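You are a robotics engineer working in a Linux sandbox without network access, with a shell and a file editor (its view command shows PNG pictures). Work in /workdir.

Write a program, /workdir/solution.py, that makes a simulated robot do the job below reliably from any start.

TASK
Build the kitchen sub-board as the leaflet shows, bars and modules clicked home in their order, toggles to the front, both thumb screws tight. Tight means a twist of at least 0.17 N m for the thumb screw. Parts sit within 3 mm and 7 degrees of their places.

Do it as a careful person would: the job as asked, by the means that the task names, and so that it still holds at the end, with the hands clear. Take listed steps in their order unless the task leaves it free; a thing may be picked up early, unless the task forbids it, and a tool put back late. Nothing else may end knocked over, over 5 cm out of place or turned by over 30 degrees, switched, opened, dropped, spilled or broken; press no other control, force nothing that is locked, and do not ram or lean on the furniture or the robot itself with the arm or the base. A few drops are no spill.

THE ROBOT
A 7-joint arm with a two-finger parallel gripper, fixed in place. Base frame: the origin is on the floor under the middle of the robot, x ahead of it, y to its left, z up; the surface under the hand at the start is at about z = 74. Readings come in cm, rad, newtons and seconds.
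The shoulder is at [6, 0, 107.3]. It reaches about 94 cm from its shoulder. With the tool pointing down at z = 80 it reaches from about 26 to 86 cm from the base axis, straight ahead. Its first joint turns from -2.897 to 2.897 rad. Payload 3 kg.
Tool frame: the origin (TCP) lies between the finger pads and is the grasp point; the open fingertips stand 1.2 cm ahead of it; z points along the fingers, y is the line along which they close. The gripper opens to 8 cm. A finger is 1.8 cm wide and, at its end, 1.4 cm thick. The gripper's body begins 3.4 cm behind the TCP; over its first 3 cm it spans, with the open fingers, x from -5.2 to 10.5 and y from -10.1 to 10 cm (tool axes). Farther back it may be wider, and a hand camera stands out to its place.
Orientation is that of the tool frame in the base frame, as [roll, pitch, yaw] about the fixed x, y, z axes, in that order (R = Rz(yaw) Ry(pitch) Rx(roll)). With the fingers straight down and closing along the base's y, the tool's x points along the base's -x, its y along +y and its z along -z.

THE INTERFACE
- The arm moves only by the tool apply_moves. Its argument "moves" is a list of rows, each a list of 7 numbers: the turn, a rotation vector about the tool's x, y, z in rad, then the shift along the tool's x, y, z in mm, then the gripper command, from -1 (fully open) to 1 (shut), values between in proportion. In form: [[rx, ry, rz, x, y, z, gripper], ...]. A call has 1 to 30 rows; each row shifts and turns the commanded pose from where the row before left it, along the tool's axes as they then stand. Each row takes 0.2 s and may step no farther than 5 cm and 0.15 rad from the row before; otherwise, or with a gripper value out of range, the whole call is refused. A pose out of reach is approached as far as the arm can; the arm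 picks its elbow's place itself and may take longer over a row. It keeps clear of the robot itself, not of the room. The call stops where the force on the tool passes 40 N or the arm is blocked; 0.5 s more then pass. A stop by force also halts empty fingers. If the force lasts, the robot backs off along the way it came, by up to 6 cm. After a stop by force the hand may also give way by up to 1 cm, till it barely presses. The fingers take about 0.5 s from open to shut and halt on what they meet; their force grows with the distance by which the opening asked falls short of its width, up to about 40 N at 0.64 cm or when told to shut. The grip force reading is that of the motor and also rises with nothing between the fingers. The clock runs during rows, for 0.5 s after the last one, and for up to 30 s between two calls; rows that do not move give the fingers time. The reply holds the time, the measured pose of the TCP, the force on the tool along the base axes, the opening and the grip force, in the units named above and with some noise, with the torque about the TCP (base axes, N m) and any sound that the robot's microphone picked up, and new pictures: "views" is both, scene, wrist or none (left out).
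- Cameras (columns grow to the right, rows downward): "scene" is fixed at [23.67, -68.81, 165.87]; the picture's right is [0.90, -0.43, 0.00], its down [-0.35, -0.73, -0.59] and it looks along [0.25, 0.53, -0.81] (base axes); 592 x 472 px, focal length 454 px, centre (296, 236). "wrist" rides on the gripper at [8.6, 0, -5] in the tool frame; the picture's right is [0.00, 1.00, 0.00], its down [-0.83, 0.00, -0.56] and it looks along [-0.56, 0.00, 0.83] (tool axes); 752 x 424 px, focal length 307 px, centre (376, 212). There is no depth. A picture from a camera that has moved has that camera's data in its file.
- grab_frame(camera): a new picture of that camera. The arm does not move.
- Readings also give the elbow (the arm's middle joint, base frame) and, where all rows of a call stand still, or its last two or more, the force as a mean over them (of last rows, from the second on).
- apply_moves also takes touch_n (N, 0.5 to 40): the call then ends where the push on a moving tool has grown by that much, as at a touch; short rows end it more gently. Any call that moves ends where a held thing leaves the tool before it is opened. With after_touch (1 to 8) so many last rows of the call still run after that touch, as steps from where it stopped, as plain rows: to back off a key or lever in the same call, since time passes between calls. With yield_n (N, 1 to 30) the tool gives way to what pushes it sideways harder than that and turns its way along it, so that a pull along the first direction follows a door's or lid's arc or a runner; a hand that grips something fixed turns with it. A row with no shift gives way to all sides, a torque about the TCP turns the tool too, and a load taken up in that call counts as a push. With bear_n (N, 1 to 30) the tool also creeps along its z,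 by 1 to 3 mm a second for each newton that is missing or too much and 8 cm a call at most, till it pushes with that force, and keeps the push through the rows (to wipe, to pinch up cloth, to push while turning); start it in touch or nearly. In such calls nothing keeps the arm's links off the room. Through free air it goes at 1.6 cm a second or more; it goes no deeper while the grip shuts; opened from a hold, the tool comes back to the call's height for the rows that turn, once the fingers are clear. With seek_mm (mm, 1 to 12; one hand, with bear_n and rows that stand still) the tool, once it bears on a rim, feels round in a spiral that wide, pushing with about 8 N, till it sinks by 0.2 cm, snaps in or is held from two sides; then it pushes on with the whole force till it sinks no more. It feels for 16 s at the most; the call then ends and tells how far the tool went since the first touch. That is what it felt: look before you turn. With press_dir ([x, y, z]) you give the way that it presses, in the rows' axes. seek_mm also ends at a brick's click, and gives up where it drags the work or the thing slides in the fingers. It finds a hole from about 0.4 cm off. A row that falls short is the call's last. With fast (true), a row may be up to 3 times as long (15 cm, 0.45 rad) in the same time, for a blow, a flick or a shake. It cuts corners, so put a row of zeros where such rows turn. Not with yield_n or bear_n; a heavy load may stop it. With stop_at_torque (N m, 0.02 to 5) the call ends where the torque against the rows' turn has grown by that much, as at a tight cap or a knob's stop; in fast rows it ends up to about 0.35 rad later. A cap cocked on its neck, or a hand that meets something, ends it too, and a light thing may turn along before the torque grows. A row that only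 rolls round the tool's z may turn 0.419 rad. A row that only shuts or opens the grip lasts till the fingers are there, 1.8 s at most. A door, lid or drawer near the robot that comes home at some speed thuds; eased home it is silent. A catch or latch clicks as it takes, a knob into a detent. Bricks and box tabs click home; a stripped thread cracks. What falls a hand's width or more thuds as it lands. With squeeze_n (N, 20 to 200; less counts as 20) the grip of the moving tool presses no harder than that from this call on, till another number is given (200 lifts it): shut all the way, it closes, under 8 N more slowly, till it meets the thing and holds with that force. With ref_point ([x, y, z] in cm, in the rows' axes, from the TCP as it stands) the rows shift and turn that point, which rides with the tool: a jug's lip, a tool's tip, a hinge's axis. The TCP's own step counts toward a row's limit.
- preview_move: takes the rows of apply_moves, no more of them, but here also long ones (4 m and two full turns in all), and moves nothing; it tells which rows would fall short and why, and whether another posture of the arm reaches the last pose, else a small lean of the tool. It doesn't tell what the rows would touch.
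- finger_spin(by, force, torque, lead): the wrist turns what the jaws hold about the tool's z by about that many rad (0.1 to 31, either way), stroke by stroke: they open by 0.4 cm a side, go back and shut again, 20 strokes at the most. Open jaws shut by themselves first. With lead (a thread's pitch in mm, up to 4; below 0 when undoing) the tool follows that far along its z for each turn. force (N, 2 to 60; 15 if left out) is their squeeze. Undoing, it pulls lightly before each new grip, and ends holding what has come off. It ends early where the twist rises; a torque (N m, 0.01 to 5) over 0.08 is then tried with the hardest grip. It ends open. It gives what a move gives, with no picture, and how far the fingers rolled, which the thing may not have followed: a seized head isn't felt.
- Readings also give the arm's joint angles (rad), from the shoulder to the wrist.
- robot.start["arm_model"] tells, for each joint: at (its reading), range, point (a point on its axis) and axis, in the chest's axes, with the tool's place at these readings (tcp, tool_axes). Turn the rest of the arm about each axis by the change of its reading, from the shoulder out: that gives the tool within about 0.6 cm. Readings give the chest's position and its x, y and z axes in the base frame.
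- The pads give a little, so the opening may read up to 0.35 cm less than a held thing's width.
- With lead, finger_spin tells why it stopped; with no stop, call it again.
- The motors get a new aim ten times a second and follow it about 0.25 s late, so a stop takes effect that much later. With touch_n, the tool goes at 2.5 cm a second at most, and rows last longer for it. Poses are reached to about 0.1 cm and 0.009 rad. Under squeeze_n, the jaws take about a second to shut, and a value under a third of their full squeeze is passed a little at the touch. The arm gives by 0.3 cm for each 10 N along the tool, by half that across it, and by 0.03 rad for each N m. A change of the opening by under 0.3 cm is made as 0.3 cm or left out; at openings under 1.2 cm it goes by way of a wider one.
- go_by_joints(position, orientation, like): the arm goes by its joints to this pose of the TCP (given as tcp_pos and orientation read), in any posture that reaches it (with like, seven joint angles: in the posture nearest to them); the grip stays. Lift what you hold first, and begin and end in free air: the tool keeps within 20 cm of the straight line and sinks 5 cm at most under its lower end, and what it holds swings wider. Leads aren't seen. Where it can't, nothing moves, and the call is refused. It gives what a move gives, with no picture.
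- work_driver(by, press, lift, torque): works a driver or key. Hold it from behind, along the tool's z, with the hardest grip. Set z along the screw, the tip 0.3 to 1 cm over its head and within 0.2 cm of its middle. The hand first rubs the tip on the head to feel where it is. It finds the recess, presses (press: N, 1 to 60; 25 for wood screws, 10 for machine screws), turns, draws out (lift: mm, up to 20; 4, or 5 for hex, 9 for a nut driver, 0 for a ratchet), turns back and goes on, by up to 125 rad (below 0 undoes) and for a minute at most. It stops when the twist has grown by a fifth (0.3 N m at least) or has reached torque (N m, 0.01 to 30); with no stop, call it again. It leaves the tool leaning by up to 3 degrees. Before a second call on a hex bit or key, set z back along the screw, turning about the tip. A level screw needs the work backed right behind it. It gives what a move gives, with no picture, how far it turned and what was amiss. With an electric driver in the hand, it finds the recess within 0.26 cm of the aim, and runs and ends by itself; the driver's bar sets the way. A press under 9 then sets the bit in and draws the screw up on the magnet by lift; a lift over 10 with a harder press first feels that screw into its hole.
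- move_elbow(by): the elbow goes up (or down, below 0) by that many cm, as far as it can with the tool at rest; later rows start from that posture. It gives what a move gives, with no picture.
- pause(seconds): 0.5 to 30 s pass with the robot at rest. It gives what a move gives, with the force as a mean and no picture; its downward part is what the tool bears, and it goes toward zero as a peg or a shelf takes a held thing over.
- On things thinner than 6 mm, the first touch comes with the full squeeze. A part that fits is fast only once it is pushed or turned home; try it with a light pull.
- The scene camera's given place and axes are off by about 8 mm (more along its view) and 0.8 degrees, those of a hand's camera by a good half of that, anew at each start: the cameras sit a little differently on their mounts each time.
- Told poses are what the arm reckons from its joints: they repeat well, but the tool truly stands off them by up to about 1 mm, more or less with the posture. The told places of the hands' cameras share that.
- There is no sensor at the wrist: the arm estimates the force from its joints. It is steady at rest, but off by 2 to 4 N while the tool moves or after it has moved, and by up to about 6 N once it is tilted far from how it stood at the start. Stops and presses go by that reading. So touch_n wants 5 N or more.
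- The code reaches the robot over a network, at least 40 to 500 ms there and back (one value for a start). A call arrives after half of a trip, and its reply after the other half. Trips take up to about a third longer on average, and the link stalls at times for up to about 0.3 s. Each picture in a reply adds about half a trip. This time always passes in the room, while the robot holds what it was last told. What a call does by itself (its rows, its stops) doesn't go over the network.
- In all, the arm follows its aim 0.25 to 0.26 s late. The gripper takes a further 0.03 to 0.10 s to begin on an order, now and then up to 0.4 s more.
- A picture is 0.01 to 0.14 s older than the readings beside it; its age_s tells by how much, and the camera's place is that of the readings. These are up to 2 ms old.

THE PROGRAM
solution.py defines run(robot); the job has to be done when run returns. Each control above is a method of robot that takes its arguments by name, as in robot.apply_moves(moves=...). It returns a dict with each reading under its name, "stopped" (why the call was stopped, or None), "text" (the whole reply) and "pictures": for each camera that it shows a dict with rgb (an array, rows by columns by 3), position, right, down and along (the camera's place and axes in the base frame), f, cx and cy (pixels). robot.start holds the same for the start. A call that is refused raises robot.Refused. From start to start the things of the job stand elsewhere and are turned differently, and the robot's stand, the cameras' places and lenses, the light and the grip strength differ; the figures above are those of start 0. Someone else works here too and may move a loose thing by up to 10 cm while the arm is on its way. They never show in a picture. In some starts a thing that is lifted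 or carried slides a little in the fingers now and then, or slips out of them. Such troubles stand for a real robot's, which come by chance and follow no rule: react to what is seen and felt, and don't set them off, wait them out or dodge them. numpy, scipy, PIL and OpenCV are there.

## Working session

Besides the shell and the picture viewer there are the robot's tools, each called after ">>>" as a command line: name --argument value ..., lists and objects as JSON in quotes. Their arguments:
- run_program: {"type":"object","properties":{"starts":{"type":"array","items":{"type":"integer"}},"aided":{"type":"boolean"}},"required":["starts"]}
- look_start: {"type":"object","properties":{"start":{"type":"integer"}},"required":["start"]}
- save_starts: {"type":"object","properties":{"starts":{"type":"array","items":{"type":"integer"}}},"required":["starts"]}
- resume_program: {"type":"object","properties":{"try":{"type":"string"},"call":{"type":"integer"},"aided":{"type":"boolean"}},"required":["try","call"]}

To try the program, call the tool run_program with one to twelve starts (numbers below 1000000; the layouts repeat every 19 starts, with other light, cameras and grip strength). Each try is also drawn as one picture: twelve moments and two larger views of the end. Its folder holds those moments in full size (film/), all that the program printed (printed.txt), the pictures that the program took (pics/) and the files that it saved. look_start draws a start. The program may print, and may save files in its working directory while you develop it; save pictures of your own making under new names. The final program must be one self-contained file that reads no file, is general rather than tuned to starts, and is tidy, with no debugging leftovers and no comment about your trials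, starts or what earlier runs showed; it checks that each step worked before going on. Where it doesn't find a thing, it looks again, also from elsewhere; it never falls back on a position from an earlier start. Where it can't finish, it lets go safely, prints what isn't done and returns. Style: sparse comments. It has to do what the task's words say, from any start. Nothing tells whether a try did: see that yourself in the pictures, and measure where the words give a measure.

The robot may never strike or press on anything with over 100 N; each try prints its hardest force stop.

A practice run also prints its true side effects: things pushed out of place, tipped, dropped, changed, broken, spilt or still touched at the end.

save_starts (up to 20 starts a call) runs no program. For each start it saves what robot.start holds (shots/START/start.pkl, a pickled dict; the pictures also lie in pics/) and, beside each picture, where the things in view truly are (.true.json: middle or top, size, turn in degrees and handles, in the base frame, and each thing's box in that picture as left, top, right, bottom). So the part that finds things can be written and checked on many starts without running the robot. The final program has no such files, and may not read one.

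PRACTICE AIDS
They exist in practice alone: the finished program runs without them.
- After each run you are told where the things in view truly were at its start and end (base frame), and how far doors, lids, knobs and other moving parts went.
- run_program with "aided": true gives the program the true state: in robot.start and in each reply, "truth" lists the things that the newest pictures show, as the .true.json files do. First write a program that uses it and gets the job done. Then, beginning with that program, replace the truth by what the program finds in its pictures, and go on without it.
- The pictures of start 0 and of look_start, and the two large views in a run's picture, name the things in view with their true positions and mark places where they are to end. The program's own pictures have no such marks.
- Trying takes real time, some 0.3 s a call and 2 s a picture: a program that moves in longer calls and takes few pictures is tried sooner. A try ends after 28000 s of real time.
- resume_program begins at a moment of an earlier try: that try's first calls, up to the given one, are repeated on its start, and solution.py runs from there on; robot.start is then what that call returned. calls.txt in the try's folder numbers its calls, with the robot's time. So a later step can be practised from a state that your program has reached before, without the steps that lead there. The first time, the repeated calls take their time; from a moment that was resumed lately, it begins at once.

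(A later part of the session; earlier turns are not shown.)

```bash
cd /workdir/dev; cat f_plan.py harness.py; cat x4.py x5.py; cat lg2.sh
```

```text
# ---------------------------------------------------------------- choosing grips

CRUISE, RELEASE, SKIM = 10.8, 0.5, 0.12
LIFT = pose(Z) - np.eye(4)
DOWN = rot(X * np.pi)
Grips = collections.namedtuple('Grips', 'poses costs width')


def clear_grips(shape, poses, costs, width):
    """Of these tool poses in a shape's frame, those at which only the pads will touch it."""
    free = hand_blocks(width + 1.2, width + 0.4).gaps(poses, Blocks([(shape, np.eye(4))]), 0.3).min(1) > 0.15
    return Grips(np.array(poses)[free], np.array(costs)[free], width)


def pinch_grips(shape, pinch):
    """The tool poses that lay both pads flat on a pinch."""
    lo, hi = np.sort(np.reshape(pinch[:6], (3, 2)), axis=1).T
    across, small = np.eye(3)[pinch[6]], shape.radius < 2.5
    width = float((hi - lo) @ across)
    face = np.prod(hi - lo) / width
    spots = np.array(list(itertools.product(*[
        [(a + b) / 2] if k else np.linspace(a - 0.9, b + 0.9, 21 if small or b - a < 1.5 else 15)
        for a, b, k in zip(lo, hi, across)])))
    pad = np.array(list(itertools.product(np.linspace(-0.84, 0.84, 17), [0], np.linspace(-0.68, 1.13, 17))))
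    poses, costs = [], []
    for quarter, turn, side in itertools.product(range(4), (0, 15, 30, 35, 45, 55, 60, 75), (-1, 1)):
        ahead = rot(across * np.radians(90 * quarter + turn)) @ np.roll(across, 1)
        R = np.c_[np.cross(side * across, ahead), side * across, ahead]
        points = spots[:, None] + pad @ R.T
        touching = ((points > lo) & (points < hi)).all(2)
        area = 3.5 * touching.mean(1)
        centre = touching @ pad / np.maximum(touching.sum(1), 1)[:, None]
        lever = np.linalg.norm(np.cross(spots + centre @ R.T - shape.middle, across), axis=1)
        cost = 2.5 * np.exp(-area / min(1, face / 2)) + 0.1 * lever + 0.1 * (turn % 15 > 0)
        cost += 0.4 * np.abs(centre[:, 0]) + 0.1 * np.abs(centre[:, 2] - 0.2)
        for k in np.flatnonzero(area > min(0.25 if small else 0.6, 0.35 * face)):
            poses.append(pose(spots[k], R)), costs.append(cost[k])
    return clear_grips(shape, poses, costs, width)


@functools.lru_cache(None)
def grips_of(kind):
    return [pinch_grips(kind.shape, pinch) for pinch in kind.pinches]


def rough_grips(thing):
    """Holds with level jaws across any part of a thing that does not taper; it may turn as they shut."""
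    shape, n, cell = thing.shape, int(thing.shape.radius / 0.37) + 5, 0.37
    points = np.mgrid[tuple(slice(a + 0.02, b, 0.17) for a, b in zip(shape.low, shape.high))].reshape(3, -1).T
    points = points[shape.colour_at(points) >= 0] - shape.middle
    found = collections.defaultdict(list)
    for turn, lean in itertools.product(np.arange(24) * np.pi / 12, (-0.6, -0.3, 0, 0.3, 0.6)):
        R = thing.T[:3, :3].T @ rot(Z * turn) @ rot(Y * lean) @ DOWN
        x, y, z = (points @ R).T
        sides = np.full((2, 2 * n + 1, 2 * n + 1), -99.0)
        for side, sign in zip(sides, (1, -1)):
            np.maximum.at(side, tuple(np.round(np.array([x, z - 0.25]) / cell).astype(int) + n), sign * y)
        cover = ndimage.uniform_filter((sides[0] > -99) * 1.0, 5)
        sides = ndimage.maximum_filter(sides, (1, 5, 5))
        width = sides.sum(0) + 0.1
        taper = width - ndimage.minimum_filter(width, 3)
        for i, j in np.argwhere((cover > 0.3) & (width > 0.7) & (width < 6.5) & (taper < 0.35)):
            spot = np.array([(i - n) * cell, (sides[0, i, j] - sides[1, i, j]) / 2, (j - n) * cell])
            cost = 2 * (1 - cover[i, j]) + 3 * taper[i, j] + 0.2 * abs(spot[0]) + 2 * (1 - np.abs(R[:, 1]).max())
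            found[np.ceil(width[i, j] / 0.3) * 0.3].append((pose(shape.middle + R @ spot, R), cost))
    return [clear_grips(shape, *zip(*options), width) for width, options in found.items()]


def tilts(poses):
    return np.arccos(np.clip(-poses[:, 2, 2], -1, 1))


def table_room(poses, width):
    heights = hand_blocks(width + 1.2).heights(poses)
    return np.minimum(heights[:, :6].min(1, initial=9), heights[:, 6:].min(1, initial=9) - 0.3)


def table_cost(poses, width, least=SKIM):
    """The cost of these tool poses over a bare table."""
    cost = np.full(len(poses), np.inf)
    fair = np.flatnonzero((tilts(poses) < 1.1) & (np.abs(poses[:, 2, 1]) < 0.72))
    room = table_room(poses[fair], width)
    lean = 0.5 * tilts(poses[fair]) ** 2 + 2 * np.abs(poses[fair, 2, 1])
    cost[fair] = np.where(room > least, lean + 2 * np.maximum(0.35 - room, 0) + 8 * np.maximum(SKIM - room, 0), np.inf)
    return cost


def landing_cost(poses, width):
    """The same for setting down, where a thing may be let go a hair above the table."""
    return table_cost(poses, width, -0.2)


class Rest:
    """A way to rest on the table: how often a thing must then be set down anew until it stands upright,
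    and a few grips (tool poses and widths) that lead on."""

    def __init__(self, T):
        self.T, self.steps, self.onward = shifted(T, Z * TABLE), 0 if T[2, 2] > 0.99 else 9, []


@functools.lru_cache(None)
def rests_of(kind):
    rests = [Rest(T) for T in kind.rests()]
    landings = {rest: [landing_cost(rest.T @ g.poses, g.width) for g in grips_of(kind)] for rest in rests}
    if kind is SCREW:
        for rest in (rest for rest in rests if rest.steps == 0):
            landings[rest] = [np.where((tilts(g.poses) < FITS[kind].lean) & (g.width > 1), 3 * tilts(g.poses), np.inf)
                              for g in grips_of(kind)]
    for steps in range(3):
        goals = [rest for rest in rests if rest.steps == steps]
        for rest in (rest for rest in rests if goals and rest.steps == 9):
            options = {}
            for S, (k, g) in itertools.product(kind.same, enumerate(grips_of(kind))):
                cost = g.costs + table_cost(rest.T @ S @ g.poses, g.width) + np.min([landings[goal][k] for goal in goals], 0)
                for j in np.argsort(-cost)[np.isinf(cost).sum():]:
                    T = rest.T @ S @ g.poses[j]
                    key = tuple(np.round(T[:3, :3].ravel(), 1))
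                    if cost[j] < options.get(key, (np.inf,))[0]:
                        options[key] = cost[j], shifted(T, -Z * TABLE), g.width
            rest.onward = [option[1:] for option in sorted(options.values(), key=lambda o: o[0])[:4]]
            rest.steps = steps + 1 if options else 9
    # A screw stands only in a hole.
    return [rest for rest in rests if rest.steps < 9 and not (kind is SCREW and rest.steps == 0)]


class Move:
    """Take the thing, which lies at `source`, by the tool pose `grip` in its frame."""

    def __init__(self, thing, source, grip, width, opening):
        self.thing, self.source, self.grip, self.width, self.opening = thing, source, grip, width, opening
        self.final, self.rough, self.blockers, self.shun = False, False, [], None


class Planner:
    def __init__(self, model, things):
        self.model, self.things = model, things
        self.spots, self.failed = np.zeros((0, 3)), []

    def obstacles(self, *apart):
        rest = [thing for thing in self.things if thing not in apart]
        return Blocks([thing.body for thing in rest], rest)

    def gaps(self, poses, opening, width, blocks):
        """The gaps to all blocks while the hand comes straight down to each pose and shuts."""
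        hand, gaps = hand_blocks(opening, width), np.inf
        for height in (0, 1.5, 4, 8):
            gaps = np.minimum(gaps, hand.gaps(poses + height * LIFT, blocks, 0.8))
        return gaps

    def passes(self, poses, opening, body):
        """Whether the open hand can go straight up from each pose without brushing what it held."""
        hand, own = hand_blocks(opening), Blocks([body])
        return np.all([hand.gaps(poses + height * LIFT, own, 0.3).min(1) > 0.12 for height in (0.8, 2, 4)], 0)

    def forearm_room(self, q):
        """The gap that the forearm keeps at these joint angles."""
        limbs = self.model.limbs(q)
        room = self.obstacles().distances(limbs.reshape(-1, 3)).reshape(len(q), -1).min(1)
        return np.minimum(room, limbs[..., 2].min(1) - TABLE - 5) - 7

    def reach_cost(self, poses):
        """Joints near their limits cost more, and so does a wrist that is straight or rolled far, since it may flip."""
        q, ease = self.model.postures(poses)
        roll, bend = np.abs(q[:, 4]), q[:, 5]
        cost = 2 * np.maximum(0.35 - ease, 0) + 3 * np.maximum(0.25 - bend, 0) + 2 * np.maximum(roll - 1.1, 0)
        cost[(ease < 0.08) | (roll > 2.15) | (bend < -0.4) | (self.forearm_room(q) < 1)] = np.inf
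        fair = np.flatnonzero(np.isfinite(cost))
        if len(fair):
            cost[fair[self.model.solve(poses[fair] + CRUISE * LIFT, q[fair], 20)[1] < 0.04]] = np.inf
        return cost

    def repeat_cost(self, poses):
        """Tool poses like those that have failed cost more, and are barred after the second time."""
        count = sum((np.linalg.norm((poses - T)[:, :3, 3], axis=1) < 0.8) & (np.abs(poses[:, :3, 1] @ T[:3, 1]) > 0.9)
                    for T in self.failed)
        return np.where(count > 1, np.inf, count)

    def ranked(self, thing, price, rough):
        """Batches of the ways to take a thing, cheapest first; `price` adds what the grips cost later on."""
        batches = []
        ways = ([np.eye(4)], rough_grips(thing)) if rough else (thing.kind.same, grips_of(thing.kind))
        for S, grips in itertools.product(*ways):
            source = thing.T @ S
            poses = source @ grips.poses
            cost = grips.costs + table_cost(poses, grips.width) + self.repeat_cost(poses)
            ids = np.flatnonzero(np.isfinite(cost))
            if len(ids):
                cost = cost[ids] + price(grips.poses[ids], grips.width)
                order = np.argsort(cost)[:np.isfinite(cost).sum()]
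                batches += [(cost[k], source, grips.poses[ids[k]], grips.width)
                            for k in np.array_split(order, len(order) // 150 + 1) if len(k)]
        return sorted(batches, key=lambda batch: batch[0][0])

    def best(self, thing, price, fits=None, blocked=False, rough=False):
        """The cheapest way to take a thing. With `blocked`, loose things may be in the way at a cost."""
        blocks, least, best = self.obstacles(thing), np.inf, None
        loose = np.array([blocked and not o.fitted and o.kind in LOOSE[:-1] for o in blocks.owners])
        for cost, source, grips, width in self.ranked(thing, price, rough):
            if cost[0] >= least:
                break
            if fits:
                cost = cost + fits(grips, width)
            for margin, extra in ((1.2, 0.0), (0.7, 0.6)):
                ids = np.flatnonzero(cost + extra < least)
                if not len(ids):
                    continue
                poses = source @ grips[ids]
                gaps = self.gaps(poses, width + margin, width, blocks)
                room = gaps[:, ~loose].min(1) * self.passes(poses, width + margin, thing.body)
                hits = [{blocks.owners[j] for j in np.flatnonzero(loose & (row < 0.3))} for row in gaps]
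                total = np.where(room > 0.15, cost[ids] + extra + np.maximum(0.7 - room, 0) * 1.5, np.inf)
                total += [sum(2 + o.shape.radius / 4 for o in hit) for hit in hits]
                fair = np.flatnonzero(total < least)
                if len(fair):
                    total = total[fair] + self.reach_cost(poses[fair])
                    if total.min() < least:
                        least, k = total.min(), fair[total.argmin()]
                        best = Move(thing, source, grips[ids[k]], width, width + margin)
                        best.blockers, best.rough = sorted(hits[k], key=self.things.index), rough
        return best

    def fit_cost(self, thing, poses, width):
        """The cost of these tool poses for letting go of a thing at its place."""
        room = self.gaps(poses, width + RELEASE, width, self.obstacles(thing)).min(1)
        cost = np.where(room > 0, 3 * np.maximum(0.3 - room, 0), np.inf)
        if np.isfinite(cost).any():
            cost[room > 0] += self.reach_cost(poses[room > 0])
        return cost

    def direct(self, thing, goal):
        """A move that brings a thing to its place in one go, with the camera over the free end of the rail."""
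        def price(grips, _):
            poses = goal @ grips
            side = 0.2 * (1 - poses[:, :3, 0] @ goal[:3, 0]) * (thing.shape.high[1] > 2)
            firm = np.linalg.norm(grips[:, :3, 3] - thing.shape.middle, axis=1) < (1.4 if thing.kind is GROMMET else 99)
            return np.where(firm & (tilts(poses) < FITS[thing.kind].lean), tilts(poses) + side, np.inf)

        move = self.best(thing, price, lambda grips, width: self.fit_cost(thing, goal @ grips, width))
        if move:
            move.final = True
        return move

    def rest_costs(self, kind, grips, width):
        return np.array([landing_cost(rest.T @ grips, width) + 10 * rest.steps for rest in rests_of(kind)])

    def free_spots(self, thing, shun):
        blocks = self.obstacles(thing)
        tops = blocks.centre[:, 2] + blocks.placed(np.eye(4))[2][0, :, 2] - TABLE
        spots, edge = self.spots[:, :2], self.spots[:, 2]
        points = np.c_[spots, np.full(len(spots), TABLE)]
        apart = np.minimum(blocks.distances(points + Z), blocks.distances(points + 3 * Z)) - thing.shape.radius
        crowd = (np.maximum(np.clip(2.5 * tops, 5, 13) - apart, 0)).max(1)
        radius = np.linalg.norm(spots - self.model.shoulder[:2], axis=1)
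        cost = 0.4 * crowd + 0.1 * np.maximum(np.abs(radius - 56) - 10, 0) + 0.1 * np.maximum(14 - edge, 0)
        cost += 0.03 * np.linalg.norm(points - thing.middle, axis=1)
        if shun is not None:
            cost += 0.3 * np.maximum(22 - np.linalg.norm(points - shun, axis=1), 0)
        cost[(apart.min(1) < 1) | (edge < thing.shape.radius + 3)] = np.inf
        best = np.argsort(cost)[:min(40, np.isfinite(cost).sum())]
        return points[best], cost[best]

    def resting_place(self, move, hold):
        """Where to set a thing down, as nearly upright as the hold allows and handy for the next grip."""
        thing, grip = move.thing, inv(hold)
        points, spot_costs = self.free_spots(thing, move.shun)
        if not len(points):
            return None
        frames = np.array([flat(*point, turn) for point in points for turn in np.arange(16) * np.pi / 8])
        blocks, costs = self.obstacles(thing), self.rest_costs(thing.kind, grip[None], move.width)[:, 0]
        rests = [] if move.rough else [rests_of(thing.kind)[k] for k in np.argsort(costs)[:np.isfinite(costs).sum()]]

        def hand_cost(poses, width):
            room = self.gaps(poses, width + 1.2, width, blocks).min(1)
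            return np.where(room > 0.2, 3 * (0.8 - room) + self.reach_cost(poses), np.inf)

        for rest in rests + [Rest(thing.kind.resting(move.source[2, :3]))]:
            goals = frames @ shifted(rest.T, Z * (max(0, SKIM - table_room(rest.T @ grip, move.width)[0]) - TABLE))
            poses = goals @ grip
            outward = poses[:, :2, 3] - self.model.shoulder[:2]
            outward /= np.linalg.norm(outward, axis=1)[:, None]
            cost = np.repeat(spot_costs, 16) + hand_cost(poses, move.width)
            cost += ((0.3 * poses[:, :2, 0] - 0.5 * poses[:, :2, 2]) * outward).sum(1)
            fair = np.argsort(cost)[:min(200, np.isfinite(cost).sum())]
            if len(fair):
                onward = np.min([hand_cost(frames[fair] @ T, w) for T, w in rest.onward] + [np.full(len(fair), 6)], 0)
                return goals[fair[(cost[fair] + onward).argmin()]]
        return None

    def any_grip(self, thing, blocked=False, rough=False):
        def price(grips, width):
            return 0 if rough else np.minimum(self.rest_costs(thing.kind, grips, width).min(0), 40)

        return None if rough and thing.kind is COVER else self.best(thing, price, blocked=blocked, rough=rough)

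    def aside(self, thing):
        """A move that takes a thing to set it down elsewhere, or first whatever is in the way of that."""
        shun = None
        for _ in range(4):
            move = self.any_grip(thing) or self.any_grip(thing, True) or self.any_grip(thing, True, True)
            if not move:
                break
            if not move.blockers:
                move.shun = shun
                return move if self.resting_place(move, inv(move.grip)) is not None else None
            shun, thing = thing.middle, move.blockers[0]
        return None

    def touches(self, thing):
        """Tool poses that set the shut fingertips on top of a thing, and their costs."""
        cell = max(0.3, thing.shape.radius / 14)
        steps = np.arange(-thing.shape.radius - 1, thing.shape.radius + 1, cell)
        spots = np.stack(np.meshgrid(steps, steps), 2)
        eye = thing.middle + 3000 * Z
        rays = np.c_[spots.reshape(-1, 2) / 3000, -np.ones(len(steps) ** 2)]
        top = eye[2] - thing.shape.cast(carry(inv(thing.T), eye), rays @ thing.T[:3, :3])[0].reshape(len(steps), -1)
        highest = ndimage.maximum_filter(top, 2 * int(1.2 / cell) + 1)
        level = ndimage.maximum_filter(top, 3) > highest - 0.25
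        outward = unit((thing.middle - self.model.shoulder) * (1, 1, 0))
        poses, costs = [], []
        for (i, j), turn, lean in itertools.product(np.argwhere(level), np.arange(12) * np.pi / 6, (0, 0.3)):
            R = rot(np.cross(outward, Z) * lean) @ rot(Z * turn) @ DOWN
            poses.append(pose(np.r_[thing.middle[:2] + spots[i, j], highest[i, j] + 0.8 * lean] - 1.2 * R[:, 2], R))
            costs.append(np.linalg.norm(spots[i, j]) / thing.shape.radius + lean + (top[i, j] < highest[i, j] - 0.25))
        poses = np.array(poses)
        costs = costs + self.repeat_cost(poses)
        costs[hand_blocks(0).gaps(poses - 0.2 * LIFT, self.obstacles(thing), 0.2).min(1) < 0.1] = np.inf
        return poses[np.isfinite(costs)], costs[np.isfinite(costs)]

    def drag(self, thing):
        """A tool pose on a thing that cannot be gripped, and the shift that slides it to a better place."""
        blocks, own, start, middle = self.obstacles(thing), Blocks([thing.body]), thing.T, thing.middle
        poses, costs = self.touches(thing)
        costs = costs + self.reach_cost(poses) if len(poses) else costs
        tight, least, best = min(own.gaps(pose(0.25 * Z), blocks, 0.1).min(), 0), np.inf, None
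        for length, turn in itertools.product((1.5, 3, 5) if len(poses) else (), np.arange(12) * np.pi / 6):
            by = rot(Z * turn) @ X * length
            room = own.gaps([pose(by * k + 0.25 * Z) for k in np.linspace(0.2, 1, 5)], blocks, 3).min(1)
            edge = self.spots[np.linalg.norm(self.spots[:, :2] - (middle + by)[:2], axis=1).argmin(), 2]
            cost = costs + 0.3 * length + max(0, 6 - edge) + 0.5 * np.abs(np.cross(poses[:, :3, 3] - middle, unit(by))[:, 2])
            ids = np.argsort(cost)[:200]
            if room.min() < tight - 0.05 or cost[ids[0]] > least:
                continue
            for k in (0.5, 1):
                cost[ids] += 99 * (hand_blocks(0).gaps(pose(by * k) @ poses[ids], blocks, 0.2).min(1) < 0.1)
            k = ids[cost[ids].argmin()]
            if cost[k] < min(least, 99):
                thing.T = shifted(start, by)
                cost = cost[k] + (0 if self.any_grip(thing) else 12 - own.gaps(pose(by), blocks, 3).mean())
                thing.T = start
                if cost < least:
                    least, best = cost, (poses[k], by)
        return best


import pickle, time, glob, os, sys, traceback
np.set_printoptions(precision=2, suppress=True, linewidth=200)
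KINDS = {k.name: k for k in LOOSE + [BLOCK, CASE, LEAFLET]}
class Counter:
    def __init__(self, robot): self._r, self.n, self.start, self.Refused, self.truth = robot, 0, robot.start, robot.Refused, []
    def __getattr__(self, name):
        f = getattr(self._r, name)
        def call(**k):
            r = f(**k); self.n += 1
            if r.get('truth'): self.truth = r['truth']
            return r
        return call
ROBOT = None
def note(*a):
    s = ' '.join(['%d' % ROBOT.n] + [str('%.2f' % x if isinstance(x, (float, np.floating)) else x) for x in a])
    open('log.txt', 'a').write(s + '\n')
    if str(a[0]).startswith(('DONE', 'real')): print(s[:150], flush=True)
class Pk(pickle.Pickler):
    def persistent_id(self, o):
        if isinstance(o, Kind): return ('k', o.name)
        if isinstance(o, Shape):
            for k in KINDS.values():
                if k.shape is o: return ('s', k.name)
        if isinstance(o, Counter): return ('r', 0)
        if isinstance(o, type) and o.__name__ in ('Job', 'Arm', 'Thing', 'Planner', 'Kinematics', 'Move', 'View'): return ('c', o.__name__)
class Un(pickle.Unpickler):
    def persistent_load(self, p):
        return KINDS[p[1]] if p[0] == 'k' else KINDS[p[1]].shape if p[0] == 's' else ROBOT if p[0] == 'r' else globals()[p[1]]
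def checkpoint(job, name=''):
    reply, job.arm.reply = job.arm.reply, None
    Pk(open('ck%d.pkl' % ROBOT.n, 'wb')).dump((ROBOT.n, job)); job.arm.reply = reply
    open('checkpoints.txt', 'a').write('%d %s\n' % (ROBOT.n, name))
def restore(run, n):
    n, job = Un(open(glob.glob('/workdir/runs/%s*/ck%d.pkl' % (run, n))[0], 'rb')).load()
    ROBOT.n = n; job.arm.reply = ROBOT.start
    return job
def keep(name, view, items):
    pickle.dump(dict(rgb=view.rgb, tool=view.tool, mount=view.mount, opening=view.opening, f=view.f,
                     items=[([k.name for k in KINDS.values() if k.shape is s][0], T) for s, T in items]), open('v%04d_%s.pkl' % (ROBOT.n, name), 'wb'))
def stock_dump(job, views, point):
    pickle.dump(dict(point=point, truth=ROBOT.truth, things=[(t.kind.name, t.T, t.merit, t.fitted) for t in job.things], mount=job.arm.mount,
                     views=[dict(rgb=v.rgb, tool=v.tool, opening=v.opening, f=v.f) for v in views]), open('stock%04d.pkl' % ROBOT.n, 'wb'))
main = run
def run(robot):
    global ROBOT
    ROBOT = Counter(robot); t = time.time()
    try: main(ROBOT)
    except Exception: note(traceback.format_exc()); print(traceback.format_exc()[-200:])
    import resource
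    note('real %.0fs cpu %.0fs %d MB' % (time.time() - t, time.process_time(), resource.getrusage(0).ru_maxrss // 1024))
class Job(Job):
    """Opens the jaws now and then on the way, to practise the recovery."""
    def __init__(self, robot):
        super().__init__(robot)
        self.rng = np.random.default_rng(int(robot.start['pictures']['wrist']['rgb'].sum()))
        self.doomed = set(self.rng.choice(20, 6, replace=False))
        note('doomed', sorted(self.doomed))
    def travel(self, goal):
        n = sum(s.done for s in self.steps)
        path = self.way(goal) if self.held and self.move.final and n in self.doomed else None
        if path:
            self.doomed.discard(n)
            rows = [T for a, b in zip(path, path[1:] + [goal]) for T in line(a, b, 1.5)]
            over = [k for k, T in enumerate(rows) if (np.abs(carry(inv(self.case.T) @ T @ self.hold, self.held.shape.middle)[:2]) < (14, 9)).all()]
            k = self.rng.choice(over if over and self.rng.random() < 0.6 else len(rows)); arm = self.arm
            arm.follow([path[0]] + rows[:k + 1][::-3][::-1]); arm.least = 0.0; arm.asked = min(8, arm.width + 1.5)
            arm.follow([arm.aim] + rows[k + 1:k + 3] + [rows[min(k + 2, len(rows) - 1)]] * 2)
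            raise Trouble('DROPPED %s' % self.held.kind.name)
        super().travel(goal)
#!/bin/bash
for d in /workdir/runs/$1_start*; do echo "--- $d"; grep -E 'TROUBLE|doubt|add |blocked|caught|Error|heard (thud|cr)|rough|drag|forearm' $d/log.txt | grep -v 'screw block' | sed -E 's/ +/ /g; s/\[ /[/g; s/ \]/]/g' | cut -c1-${2:-150}; done
```

```bash
cd /workdir/dev; cat t19.py; cat t18.py; grep -h 'in hand' ../runs/02[678]_start*/log.txt | wc -l; grep -h 'in hand' ../runs/028_start47/log.txt | head -20
```

```text
from sv import *
import types, time
ims = []
for a in sys.argv[1:]:
    r, n = a.split('/'); v, items = loadv('/workdir/runs/%s/v%04d_hand.pkl' % (r.replace(':', '_start'), int(n)))
    kind = next(k for k in LOOSE if k.shape is items[0][0])
    job = Job.__new__(Job); job.held = Thing(kind, items[2][1]); job.hold = inv(v.tool) @ items[2][1]; job.case = Thing(CASE, items[1][1]); job.things = [job.case, job.held]
    job.arm = types.SimpleNamespace(T=v.tool, look=lambda: v); t = time.time(); print(a, kind.name, end=' '); job.in_hand(); print('%.1fs' % (time.time() - t))
    T = v.tool @ job.hold; im = overlay(v, [(kind.shape, T)], 1, g=1.3); ims.append(lab(im[120:, 206:546], a))
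sheet(ims, 4)
import glob, re, collections, numpy as np
S = collections.defaultdict(list); big = []
for f in sorted(glob.glob('/workdir/runs/02[5-9]*/log.txt')):
    cur = None
    for l in open(f):
        w = l.split()
        if len(w) > 2 and w[1] == '==':
            m = re.search(r'== (.*?) (final|aside|rough)', l); cur = m and (m.group(1).split()[-1] if 'breaker' in l else m.group(1), m.group(2))
        if len(w) > 4 and w[1:3] == ['in', 'hand']:
            v = [np.array(x.split(), float) for x in re.findall(r'\[([^\]]*)\]', l)]
            S[cur].append(float(w[4]))
            if float(w[4]) < 0.27 or np.linalg.norm(v[0]) > 2.5 or np.abs(v[1]).max() > 4: big.append((f.split('/')[3], cur, ' '.join(l.split())))
for k, v in sorted(S.items(), key=lambda kv: str(kv[0])): print(k, len(v), np.round(np.percentile(v, [0, 3, 10, 50, 100]), 2))
for b in big: print(*b)
727
51   in hand 0.60 0.60 [-0.34  0.01 -0.06] [ 0.01 -0.54  0.02]
54   in hand 0.64 0.64 [-0.33  0.02 -0.08] [ 0.03 -0.73  0.  ]
75   in hand 0.63 0.63 [-0.48  0.01 -0.81] [ 0.02  0.14 -0.02]
78   in hand 0.72 0.72 [-0.83  0.03 -0.41] [ 0.01 -1.95 -0.01]
99   in hand 0.63 0.63 [-0.94  0.01 -0.08] [ 0.02 -0.09  0.02]
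102   in hand 0.62 0.62 [-1.06  0.03 -0.06] [0.03 0.11 0.  ]
123   in hand 0.62 0.62 [-0.71  0.02  0.04] [0.02 0.41 0.01]
126   in hand 0.61 0.61 [-0.24 -0.04 -0.37] [ 0.01 -0.17  0.01]
153   in hand 0.67 0.67 [ 0.17 -0.   -0.08] [ 0.01 -0.9  -0.01]
156   in hand 0.60 0.60 [-0.08 -0.01 -0.08] [ 0.01  0.56 -0.  ]
183   in hand 0.80 0.80 [ 0.2  -0.03 -0.19] [ 0.    0.   -0.02]
203   in hand 0.56 0.56 [-0.48 -0.08 -0.15] [ 0.01  0.33 -0.05]
221   in hand 0.65 0.65 [-0.09 -0.07 -0.19] [ 0.03  0.23 -0.05]
224   in hand 0.56 0.56 [ 0.03  0.01 -0.06] [0.01 0.02 0.03]
248   in hand 0.72 0.72 [-0.2  -0.03 -0.03] [-0.07  0.11  0.02]
251   in hand 0.74 0.74 [ 0.04  0.01 -0.03] [-0.04 -0.02 -0.02]
271   in hand 0.78 0.78 [-0.1  -0.03 -0.02] [-0.01  0.05 -0.06]
275   in hand 0.71 0.71 [ 0.03 -0.   -0.02] [-0.02 -0.   -0.04]
302   in hand 0.53 0.53 [-0.39 -0.02  0.02] [ 0.01  0.02 -0.  ]
325   in hand 0.66 0.66 [0.05 0.08 0.06] [ 0.11  0.4  -0.06]
```

```bash
cd /workdir/dev; cat c_view.py d_find.py
```

```text
# ---------------------------------------------------------------- pictures

# Colour, then mean and spread of red over blue, green excess and brightness (logs, from the table's own).
SHADES = np.array([
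    (WOOD, 0.00, 0.000, 0.00, 0.06, 0.020, 0.25), (WOOD, 0.10, 0.020, -0.60, 0.10, 0.030, 0.40),
    (WHITE, -0.53, -0.040, 0.50, 0.06, 0.020, 0.25), (WHITE, -0.42, -0.035, 0.05, 0.09, 0.020, 0.28),
    (BLACK, -0.56, -0.055, -0.85, 0.07, 0.025, 0.25), (BLACK, -0.35, -0.060, -1.50, 0.22, 0.040, 0.38),
    (ORANGE, 0.58, -0.050, -0.35, 0.22, 0.045, 0.45), (ORANGE, 1.15, 0.130, -0.35, 0.30, 0.100, 0.40),
    (YELLOW, 0.42, 0.240, 0.15, 0.20, 0.080, 0.35), (YELLOW, 1.20, 0.620, 0.15, 0.35, 0.150, 0.40),
    (GREEN, -0.72, 0.580, 0.00, 0.15, 0.170, 0.35), (GREEN, -0.30, 0.530, -0.75, 0.16, 0.130, 0.35),
    (BLUE, -1.42, -0.100, -0.30, 0.24, 0.040, 0.35), (BLUE, -1.10, -0.140, -1.00, 0.18, 0.040, 0.30),
    (RED, 0.55, -0.600, -0.85, 0.28, 0.130, 0.35), (PURPLE, -0.80, -0.520, -0.55, 0.10, 0.140, 0.40)])


def tones(rgb):
    logs = np.log(cv2.GaussianBlur(rgb.astype(np.float32), (0, 0), 0.7) + 4)
    r, g, b = np.moveaxis(logs, 2, 0)
    tone = np.dstack([r - b, g - (r + b) / 2, g])
    some = tone[::3, ::3].reshape(-1, 3)
    wooden = (some[:, 0] > 0.45) & (some[:, 0] < 1.0) & (np.abs(some[:, 1] - 0.055) < 0.07) & (some[:, 2] > 4)
    if wooden.sum() < 300:
        return tone - np.float32((0.63, 0.055, 4.8))
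    return tone - np.median(some[wooden], axis=0)


def colour_odds(rgb):
    """How likely each pixel shows each colour, in 255ths."""
    tone = tones(rgb)
    odds = np.zeros((OTHER + 1,) + rgb.shape[:2], np.float32)
    for shade in SHADES.astype(np.float32):
        distance = (((tone - shade[1:4]) / shade[4:]) ** 2).sum(2)
        odds[int(shade[0])] += (1 + distance / 6) ** -4.5 / shade[4:].prod()
    odds /= odds.sum(0)
    odds[METAL] = odds[[WHITE, YELLOW, ORANGE]].sum(0)
    return np.round(255 * odds).astype(np.uint8)


def sample(image, uv, outside=0.0):
    shape = uv.shape[:-1]
    uv = uv.reshape(-1, 2).astype(np.float32)
    grid = np.resize(uv, (len(uv) // 1024 + 1, 1024, 2)) if len(uv) else np.zeros((1, 1024, 2), np.float32)
    values = cv2.remap(image, grid, None, cv2.INTER_LINEAR, borderValue=(outside,) * 4)
    return values.reshape((-1,) + image.shape[2:])[:len(uv)].reshape(shape + image.shape[2:])


class View:
    """A picture with its camera; `mount` is the camera's true pose in its told frame."""

    def __init__(self, picture, mount, tool=None):
        self.rgb = np.asarray(picture['rgb'])
        self.image = cv2.GaussianBlur(self.rgb.astype(np.float32) / 255, (0, 0), 0.6)
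        self.odds = colour_odds(self.rgb)
        axes = np.array([picture['right'], picture['down'], picture['along']], float).T
        self.told = squared(pose(picture['position'], axes)) if tool is None else tool @ CAMERA
        self.mount, self.tool = mount, tool
        self.f, self.centre = picture['f'], np.array([picture['cx'], picture['cy']]) - 0.5
        self.clear = np.pad(np.ones(np.array(self.rgb.shape[:2]) - 4, np.float32), 2)
        self.opening = None

    def hide_fingers(self, margin):
        self.clear[2:-2, 2:-2], fingers = 1, finger_shape(self.opening)
        for lo, hi in zip(fingers.lo - margin, fingers.hi + margin):
            uv = self.project(lo + CORNERS * (hi - lo), CAMERA @ self.mount)
            cv2.fillConvexPoly(self.clear, cv2.convexHull(np.round(uv).astype(np.int32)), 0)

    @property
    def camera(self):
        return self.told @ self.mount

    def pixels(self, local):
        return local[..., :2] / np.maximum(local[..., 2:], 0.5) * self.f + self.centre

    def project(self, points, camera=None):
        return self.pixels(carry(inv(self.camera if camera is None else camera), points))

    def rays(self, uv):
        return np.c_[(uv - self.centre) / self.f, np.ones(len(uv))] @ self.camera[:3, :3].T

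    def cast(self, scene, uv):
        """Depth, colour and number in `scene` of what each pixel should show."""
        rays, origin = self.rays(uv), self.camera[:3, 3]
        depth = np.where(rays[:, 2] < -1e-3, (TABLE - origin[2]) / np.minimum(rays[:, 2], -1e-3), np.inf)
        colour, owner = np.full(len(uv), WOOD), np.full(len(uv), -1)
        for k, (shape, T) in enumerate(scene):
            box = self.project(carry(T, shape.corners))
            near = np.flatnonzero(((uv > box.min(0) - 1) & (uv < box.max(0) + 1)).all(1))
            if len(near):
                reach, paint = shape.cast(carry(inv(T), origin), rays[near] @ T[:3, :3])
                front = reach < depth[near]
                near = near[front]
                depth[near], colour[near], owner[near] = reach[front], paint[front], k
        return depth, colour, owner

    def match(self, shape, T, others, reach):
        """Pairs the visible edge points of a shape with edges found within `reach` pixels of them."""
        camera = self.camera
        points, along = shape.edges(carry(inv(T), camera[:3, 3]))
        world = carry(T, points)
        uv = self.project(world)
        ids = np.flatnonzero(sample(self.clear, uv) > 0.99)
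        scene = [(shape, T)] + list(others)
        depth = (world[ids] - camera[:3, 3]) @ camera[:3, 2]
        ids = ids[(self.cast(scene, uv[ids])[0] > depth - 0.06) & (depth > 2)]
        tangent = self.project(world[ids] + 0.1 * along[ids] @ T[:3, :3].T) - uv[ids]
        length = np.linalg.norm(tangent, axis=1)
        long_enough = length > 0.03 * self.f / np.linalg.norm(world[ids] - camera[:3, 3], axis=1)
        ids, tangent = ids[long_enough], (tangent / np.maximum(length, 1e-9)[:, None])[long_enough]
        uv, normal = uv[ids], tangent[:, ::-1] * (1, -1)
        steps = np.arange(-np.ceil(reach) - 2, np.ceil(reach) + 2.1, 0.5)
        line = uv[:, None] + steps[:, None] * normal[:, None]
        profile = sum(sample(self.image, line + k * tangent[:, None]) for k in (-1, 0, 1)) / 3
        slope = np.linalg.norm(profile[:, 5:-3] - profile[:, 3:-5], axis=2)
        slope /= profile.mean((1, 2))[:, None] + 0.1
        peak = np.zeros(slope.shape, bool)
        peak[:, 1:-1] = (slope[:, 1:-1] >= slope[:, :-2]) & (slope[:, 1:-1] > slope[:, 2:])
        clear = sample(self.clear, line)
        peak &= (clear[:, 8:] > 0.99) & (clear[:, :-8] > 0.99)
        before, after = (self.cast(scene, uv + k * normal)[1] for k in (-1.2, 1.2))
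        agree = np.ones(slope.shape)
        for colour in np.unique(np.r_[before, after]):
            if colour != OTHER:
                odds = 0.1 + 0.9 / 255 * sample(self.odds[colour], line)
                agree[before == colour] *= odds[before == colour, :-8]
                agree[after == colour] *= odds[after == colour, 8:]
        steps = steps[4:-4]
        merit = peak * slope / (slope + 0.15) * np.sqrt(agree) * np.exp(-(steps / reach) ** 2)
        best = np.clip(merit.argmax(1), 1, len(steps) - 2)
        rows = np.arange(len(ids))
        a, b, c = (slope[rows, best + k] for k in (-1, 0, 1))
        offset = steps[best] + 0.25 * (a - c) / np.minimum(a - 2 * b + c, -1e-6)
        weight = peak[rows, best] * b / (b + 0.15) * np.sqrt(agree[rows, best]) * (b > 0.03)
        weight *= np.where(before == after, 0.6, 1.0)
        offset = np.clip(offset, -reach - 1, reach + 1)
        return Match(self, ids, points[ids], uv + offset[:, None] * normal, normal, weight)


class Match:
    def __init__(self, view, ids, points, found, normal, weight):
        self.view, self.ids, self.points, self.found, self.normal, self.weight = view, ids, points, found, normal, weight

    def misses(self, T, camera=None):
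        return ((self.view.project(carry(T, self.points), camera) - self.found) * self.normal).sum(1)


def robust_fit(misses, weight, spread, scale, start=None):
    """Steps that bring `misses` to zero; outliers count little and `spread` is each step's likely size."""
    spread = np.asarray(spread, float)
    x = np.zeros(len(spread)) if start is None else np.array(start, float)
    at = misses(x)
    jacobian = np.array([(misses(x + 1e-4 * d) - at) / 1e-4 for d in np.eye(len(x))]).T
    step = np.zeros(len(x))
    for _ in range(8):
        trust = weight / (1 + ((at + jacobian @ step) / scale) ** 2) ** 2 / scale ** 2 / 4
        normal = jacobian.T @ (jacobian * trust[:, None]) + np.diag(spread ** -2)
        step = np.linalg.solve(normal, -jacobian.T @ (trust * at) - x / spread ** 2)
    return x + step


# ---------------------------------------------------------------- finding things

class Plan:
    """The pictures laid onto level planes over a patch of the table."""

    def __init__(self, views, frame, half, cell):
        self.views, self.cell = views, cell
        self.corner = frame @ pose((-half[0], -half[1], 0))
        self.size = int(2 * half[0] / cell), int(2 * half[1] / cell)
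        self.maps = {}

    def lay(self, view, image, height):
        plane = inv(view.camera) @ shifted(self.corner, Z * height)
        lens = np.array([[view.f, 0, view.centre[0]], [0, view.f, view.centre[1]], [0, 0, 1]])
        H = lens @ np.c_[plane[:3, :2] * self.cell, plane[:3, 3]]
        laid = cv2.warpPerspective(image, H, self.size, flags=cv2.WARP_INVERSE_MAP | cv2.INTER_LINEAR)
        ahead = H[2, 0] * np.arange(self.size[0]) + H[2, 1] * np.arange(self.size[1])[:, None] + H[2, 2]
        return laid * np.where(ahead > 2, (30 / np.maximum(ahead, 15)) ** 2, 0).astype(np.float32)

    def share(self, colour, height):
        """How much the views show that colour at each spot, and under None how well they see the spot."""
        key = colour, round(height / self.cell)
        if key not in self.maps:
            total = sum(self.lay(v, v.clear if colour is None else v.clear * v.odds[colour] / 255, key[1] * self.cell)
                        for v in self.views)
            self.maps[key] = total if colour is None else total / (self.share(None, height) + 0.005)
        return self.maps[key]

    def cells(self, points):
        return carry(inv(self.corner), points)[..., :2] / self.cell

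    def footprint(self, shape, T):
        mask = np.zeros(self.size[::-1], np.uint8)
        cv2.fillConvexPoly(mask, cv2.convexHull(np.round(self.cells(carry(T, shape.corners))).astype(np.int32)), 1)
        return mask > 0

    def table(self):
        wood = cv2.morphologyEx((self.share(WOOD, 0) > 0.6).astype(np.uint8), cv2.MORPH_OPEN, np.ones((9, 9)))
        return cv2.fillConvexPoly(np.zeros_like(wood), cv2.convexHull(cv2.findNonZero(wood)), 1) > 0

    def spots(self):
        """A grid of points on the table, each with its distance from the edge."""
        inside = ndimage.distance_transform_edt(np.pad(self.table(), 1))[1:-1, 1:-1] * self.cell
        stride = int(2.5 / self.cell)
        rows, columns = (stride * k for k in np.nonzero(inside[::stride, ::stride]))
        return np.c_[carry(self.corner, np.c_[columns, rows, 0 * rows] * self.cell)[:, :2], inside[rows, columns]]

    def guesses(self, kind, rest, count, taken=False, swing=np.pi):
        """The likeliest poses of a kind that rests so, with scores up to 1."""
        groups, anchor = stencil(kind.shape, rest)
        found = self.share(groups[0][0], anchor[2])
        stride = 2 if kind.shape.radius > 3 else 1
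        rows, columns = (stride * k for k in np.nonzero(((found > 0.3) & np.logical_not(taken))[::stride, ::stride]))
        if not len(rows):
            return []
        turns = np.arange(-swing, swing, np.clip(0.5 / kind.shape.radius, 0.07, 0.17))
        scores = np.ones((len(turns), len(rows)), np.float32)
        pad = int(2 * kind.shape.radius / self.cell) + 8
        width = self.size[0] + 2 * pad
        index = (rows + pad) * width + columns + pad
        padded = {}
        for colour, weight, points in groups:
            total = np.zeros_like(scores)
            for x, y, z in points - (anchor[0], anchor[1], 0):
                key = colour, round(z / self.cell)
                if key not in padded:
                    seen = self.share(None, z) > 0.005
                    value = self.share(colour, z) if colour >= 0 else 1 - self.share(-colour, z)
                    padded[key] = np.pad(np.where(seen, value, 0.4), pad, constant_values=0.4).ravel()
                spot = (x + 1j * y) * np.exp(1j * turns) / self.cell
                step = (np.round(spot.imag) * width + np.round(spot.real)).astype(int)
                total += padded[key][index + step[:, None]]
            scores *= (total / len(points) + 0.02) ** weight
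        best, turn = scores.max(0), turns[scores.argmax(0)]
        out = []
        while len(out) < count and best.max() > 0.3:
            k = best.argmax()
            T = self.corner @ flat(columns[k] * self.cell, rows[k] * self.cell, 0, turn[k]) \
                @ pose((-anchor[0], -anchor[1], 0)) @ rest
            out.append((float(best[k]), T))
            best[np.hypot(rows - rows[k], columns - columns[k]) * self.cell < 0.45 * kind.shape.radius + 0.5] = 0
        return out


def stencil(shape, rest):
    """Spots on a shape's top by colour, rarest first, and spots around it (under minus its main colour)."""
    step = np.clip(shape.radius / 20, 0.12, 0.25) if shape.radius < 20 else 1.2
    line = np.arange(-shape.radius - 2, shape.radius + 2, step)
    spots = np.stack(np.meshgrid(line, line), 2)
    eye = np.array([0, 0, 3000.0])
    rays = np.c_[spots.reshape(-1, 2) / eye[2], -np.ones(len(line) ** 2)]
    depth, colour = shape.cast(carry(inv(rest), eye), rays @ rest[:3, :3])
    height, colour = (eye[2] - depth).reshape(len(line), -1), colour.reshape(len(line), -1)
    gap, nearest = ndimage.distance_transform_edt(colour < 0, return_indices=True)
    points = np.dstack([spots, height[tuple(nearest)]])
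    areas = sorted(((colour == c).sum(), c) for c in np.unique(colour) if 0 <= c < OTHER)
    areas = [(area, c) for area, c in areas if area > max(0.3 / step ** 2, 0.005 * areas[-1][0])]
    weights = np.array([area for area, _ in areas]) ** 0.25

    def some(mask):
        return points[mask][np.random.default_rng(0).permutation(mask.sum())[:40]]

    groups = [(c, 0.6 * w / weights.sum(), some(colour == c)) for (_, c), w in zip(areas, weights)]
    margin = 0.3 + 0.03 * shape.radius
    groups.append((-areas[-1][1], 0.4, some((gap * step > margin) & (gap * step < 2 * margin + step))))
    inner = ndimage.distance_transform_edt(colour == areas[0][1]) - 0.01 * np.linalg.norm(spots, axis=2)
    return groups, points[np.unravel_index(inner.argmax(), inner.shape)]


def views_of(views, point, count):
    """The nearest views that have the point in the clear."""
    good = [v for v in views if sample(v.clear, v.project(point[None]))[0] > 0.5]
    return sorted(good, key=lambda v: np.linalg.norm(v.camera[:3, 3] - point))[:count]


LEVEL, FREE, SNUG = (1, 1, 1e-5, 1e-6, 1e-6, 0.3), (1, 1, 1, 0.3, 0.3, 0.3), (0.15, 0.15, 0.3, 0.02, 0.02, 0.02)


def support_of(misses, weight):
    return float((np.minimum(weight / 0.25, 1) * np.exp(-(misses / 0.9) ** 2)).mean())


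def refine(shape, T, views, others=(), reaches=(6, 3, 1.5), spread=LEVEL, frame=None):
    """Fits a pose to the edges in the views; also gives the share of its edges that were met.
    `spread` is how far it may shift and turn in `frame` (by default level, at its middle)."""
    frame, x = pose(carry(T, shape.middle)) if frame is None else frame, np.zeros(6)
    local = inv(frame) @ T

    def moved(step):
        return frame @ pose(step[:3], rot(step[3:])) @ local

    def misses(step):
        now = moved(step)
        return np.concatenate([m.misses(now) for m in matches])

    for reach in reaches:
        matches = [v.match(shape, moved(x), others, reach) for v in views]
        weight = np.concatenate([m.weight for m in matches] + [[]])
        if len(weight) < 12:
            return T, 0.0
        x = robust_fit(misses, weight, spread, reach / 2.5, x)
    return moved(x), support_of(misses(x), weight)


def pixels_of(view, bodies, most=2500):
    corners = np.vstack([view.project(carry(T, shape.corners)) for shape, T in bodies])
    low = np.maximum(corners.min(0), 0).astype(int)
    high = np.minimum(corners.max(0) + 1, view.clear.shape[::-1]).astype(int)
    stride = max(1, int(np.sqrt(np.prod(np.maximum(high - low, 0)) / most)))
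    rows, columns = (k.ravel() for k in np.mgrid[low[1]:max(high[1], low[1]):stride, low[0]:max(high[0], low[0]):stride])
    return np.c_[columns, rows][view.clear[rows, columns] > 0], stride


def agreement(shape, T, views, others=(), unseen=0.0):
    """How well the pixels that the shape should fill have its colours (0 to 1); `unseen` if there are hardly any.
    Pixels next to another colour count little, since blur mixes them."""
    hits, counts = np.zeros(OTHER + 1), np.zeros(OTHER + 1)
    for view in views:
        uv, stride = pixels_of(view, [(shape, T)])
        _, colour, owner = view.cast([(shape, T)] + list(others), uv)
        painted = np.zeros(np.array(view.clear.shape) + stride, np.uint8)
        painted[uv[:, 1], uv[:, 0]] = colour
        colour, (u, v) = colour[owner == 0], uv[owner == 0].T
        inner = np.all([painted[v + a, u + b] == colour for a, b in stride * np.array([(1, 1), (1, -1), (-1, 1), (-1, -1)])], 0)
        weight = np.where(inner, 1, 0.1 * stride)
        hits += np.bincount(colour, weight * view.odds[colour, v, u] / 255, OTHER + 1)
        counts += np.bincount(colour, weight, OTHER + 1)
    weights = counts[:OTHER] ** 0.4
    if counts.sum() < (150 if unseen else 1):
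        return unseen
    return float((weights * hits[:OTHER] / (counts[:OTHER] + 1e-6)).sum() / (weights.sum() + 1e-6))


def preference(first, second, views, others=(), most=12000):
    """Area in cm2 that speaks for the first body against the second where they would look different."""
    total = 0.0
    for view in views:
        uv, stride = pixels_of(view, [first, second], most)
        (depth, a, _), (_, b, _) = (view.cast([body] + list(others), uv) for body in (first, second))
        differ = (a != b) & np.isfinite(depth)
        u, v = uv[differ].T
        lead = view.odds[a[differ], v, u] / 255 - view.odds[b[differ], v, u] / 255
        total += lead @ (depth[differ] * stride / view.f) ** 2
    return total


PAD_EDGES = [((0.875, 4.25, 0.935), (0.875, 4.7, 0.935)), ((0.875, 4.94, -0.4), (0.875, 4.94, 0.9)),
             ((-0.7, 4.803, -0.6), (0.7, 4.803, -0.6)), ((-0.801, 4.1, -0.6), (-0.801, 4.7, -0.6))]


def align_pads(views, mount):
    """Shifts the hand camera's mount (in place) until the dark pads of the open fingers show where they should."""
    view, grey = views[0], np.median([v.image.mean(2) for v in views], axis=0)
    steps, lines = np.arange(-9, 9.1, 0.25), []
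    for ends, side in itertools.product(PAD_EDGES, (-1, 1)):
        points = np.vstack([np.linspace(*ends, 12), (0.5, 4.5, -0.2)]) * (1, side, 1)
        uv = view.project(points, CAMERA @ mount)
        normal = unit(uv[-2] - uv[0])[::-1] * (1, -1)
        normal *= np.sign(normal @ (uv[0] - uv[-1]))
        profile = sample(grey, uv[:-1, None] + steps[:, None] * normal).mean(0)
        rise = profile[4:] - profile[:-4]
        peak = np.maximum(rise - rise.max() / 2, 0) * (np.abs(np.arange(len(rise)) - rise.argmax()) < 8)
        lines.append((points[5], uv[5] + normal * (peak @ steps[2:-2]) / (peak.sum() + 1e-9), normal))
    points, found, normals = map(np.array, zip(*lines))

    def misses(step):
        return ((view.project(points, CAMERA @ shifted(mount, step)) - found) * normals).sum(1)

    step = None
    for scale in (4, 1):
        step = robust_fit(misses, np.full(len(points), 20), (0.1,) * 3, scale, step)
    note('pads', 10 * step, misses(step))  # dev
    mount[:] = shifted(mount, step)


def calibrate(case, views, mount, reaches, play=0.7):
    """Fits the case's pose and the hand camera's mount (in place) together; `play` bounds the shift at the fingers."""
    first, x = mount.copy(), np.zeros(12)

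    def unpack(step):
        return (shifted(turned(case, step[3:6], case[:3, 3]), step[:3]),
                inv(CAMERA) @ pose(step[6:9], rot(step[9:])) @ CAMERA @ first)

    def misses(step):
        T, fix = unpack(step)
        return np.concatenate([m.misses(T, m.view.told @ fix) for m in matches])

    for reach in reaches:
        matches = [v.match(CASE.shape, unpack(x)[0], (), reach) for v in views]
        weight = np.concatenate([m.weight for m in matches])
        x = robust_fit(misses, weight, (1, 1, 0.1, 0.001, 0.001, 0.05) + (play,) * 3 + (0.02,) * 3, reach / 2.5, x)
        mount[:] = unpack(x)[1]
    return unpack(x)[0], support_of(misses(x), weight)


def find_leaflet(case, views):
    """Finds the leaflet by its picture of the row that is to be built, then by its outline."""
    plan = Plan(views, case @ pose((0, 28, 0)), (55, 20), 0.15)
    best = None, 0.0
    for _, guess in plan.guesses(LEGEND, shifted(LEGEND.resting(LEGEND.ups[0]), 3.75 * Z), 3, swing=0.7):
        guess = refine(LEGEND.shape, guess, views, reaches=(3, 2))[0] @ pose((-15.11, 10.56, 0))
        found = refine(LEAFLET.shape, guess, views, (), (20, 14, 9, 5, 2.5), (1, 1, 0.1, 0.003, 0.003, 0.1))
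        best = max(best, found, key=lambda fit: fit[1])
    return best


def appraise(kind, T, views, others, spread=LEVEL):
    """Fits a guess; gives its merit (0 to 1, less if few views show it) and pose."""
    near = views_of(views, carry(T, kind.shape.middle), 5 if spread is LEVEL else 6)
    reach = (7 if spread is FREE else 4) * (1 if kind.shape.radius < 8 else 2)
    T, support = refine(kind.shape, T, near, others, (reach, max(4, 0.6 * reach), 2.5, 1.5), spread)
    return (min(1, len(near) / 2.5) * support * agreement(kind.shape, T, near, others) if support > 0.2 else 0.0), T


def polish(kind, fit, views, others):
    """Tries nearby poses, in case the fit has caught on the wrong edges."""
    for _ in range(3):
        merit, T = fit
        middle = carry(T, kind.shape.middle)
        level = [axis * (1, 1, 0) for axis in T[:3, :3].T if abs(axis[2]) < 0.75]
        starts = [shifted(T, axis * by) for axis in level for by in (-1.2, -0.5, 0.5, 1.2)]
        if kind.shape.radius < 3:
            starts += [turned(T, Z * by, middle) for by in np.arange(1, 10) * np.pi / 5]
        fit = max([fit] + [appraise(kind, start, views, others) for start in starts], key=lambda f: f[0])
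        if fit[0] < merit + 0.03:
            break
    return fit


def facing(kind, T, views, others):
    """Of the poses that differ only in their marks the likelier, and the area in cm2 that speaks for it."""
    other = T @ kind.alike
    near = views_of(views, carry(T, kind.shape.middle), 12)
    vote = preference((kind.shape, T), (kind.shape, other), near, others)
    return (T, vote) if vote > 0 else (other, -vote)


def overlaps(shape, T, others):
    inner = carry(T, shape.middle + 0.7 * ((shape.lo + shape.hi)[:shape.solids] / 2 - shape.middle))
    return any((np.abs(carry(inv(S), inner) - s.middle) < (s.high - s.low) / 2).all(1).any()
               for s, S in others if s is not BLOCK.shape)


def search(kind, plan, others, count, taken=False):
    """The best poses for that many things of a kind, with their merits."""
    for shape, T in others:
        if shape is not BLOCK.shape:
            taken = taken | plan.footprint(shape, T)
    fits = [appraise(kind, T, plan.views, others) for k, rest in enumerate(kind.rests())
            for _, T in plan.guesses(kind, rest, count + (1 if k > 2 else 4 if kind.shape.radius > 2.5 else 8), taken)]
    found = []
    for fit in sorted(fits, key=lambda f: -f[0]):
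        around = list(others) + [(kind.shape, T) for _, T in found]
        if len(found) < count and fit[0] > 0.08 and not overlaps(kind.shape, fit[1], around):
            fit = polish(kind, fit, plan.views, around) if fit[0] < 0.6 else fit
            if fit[0] > 0.28 and not overlaps(kind.shape, fit[1], around):
                found.append(fit)
    return found


def block_under(screws, views, others):
    """The wooden block, from the screws that stand in it."""
    best = None, 0.3
    for T in screws:
        for turn in np.arange(0, 2 * np.pi, 0.15):
            guess = flat(*T[:2, 3], TABLE, turn) @ pose((HOLES[0], 0, 0))
            near = views_of(views, guess[:3, 3], 5)
            best = max(best, refine(BLOCK.shape, guess, near, others, (3, 1.5)), key=lambda fit: fit[1])
    return best
```

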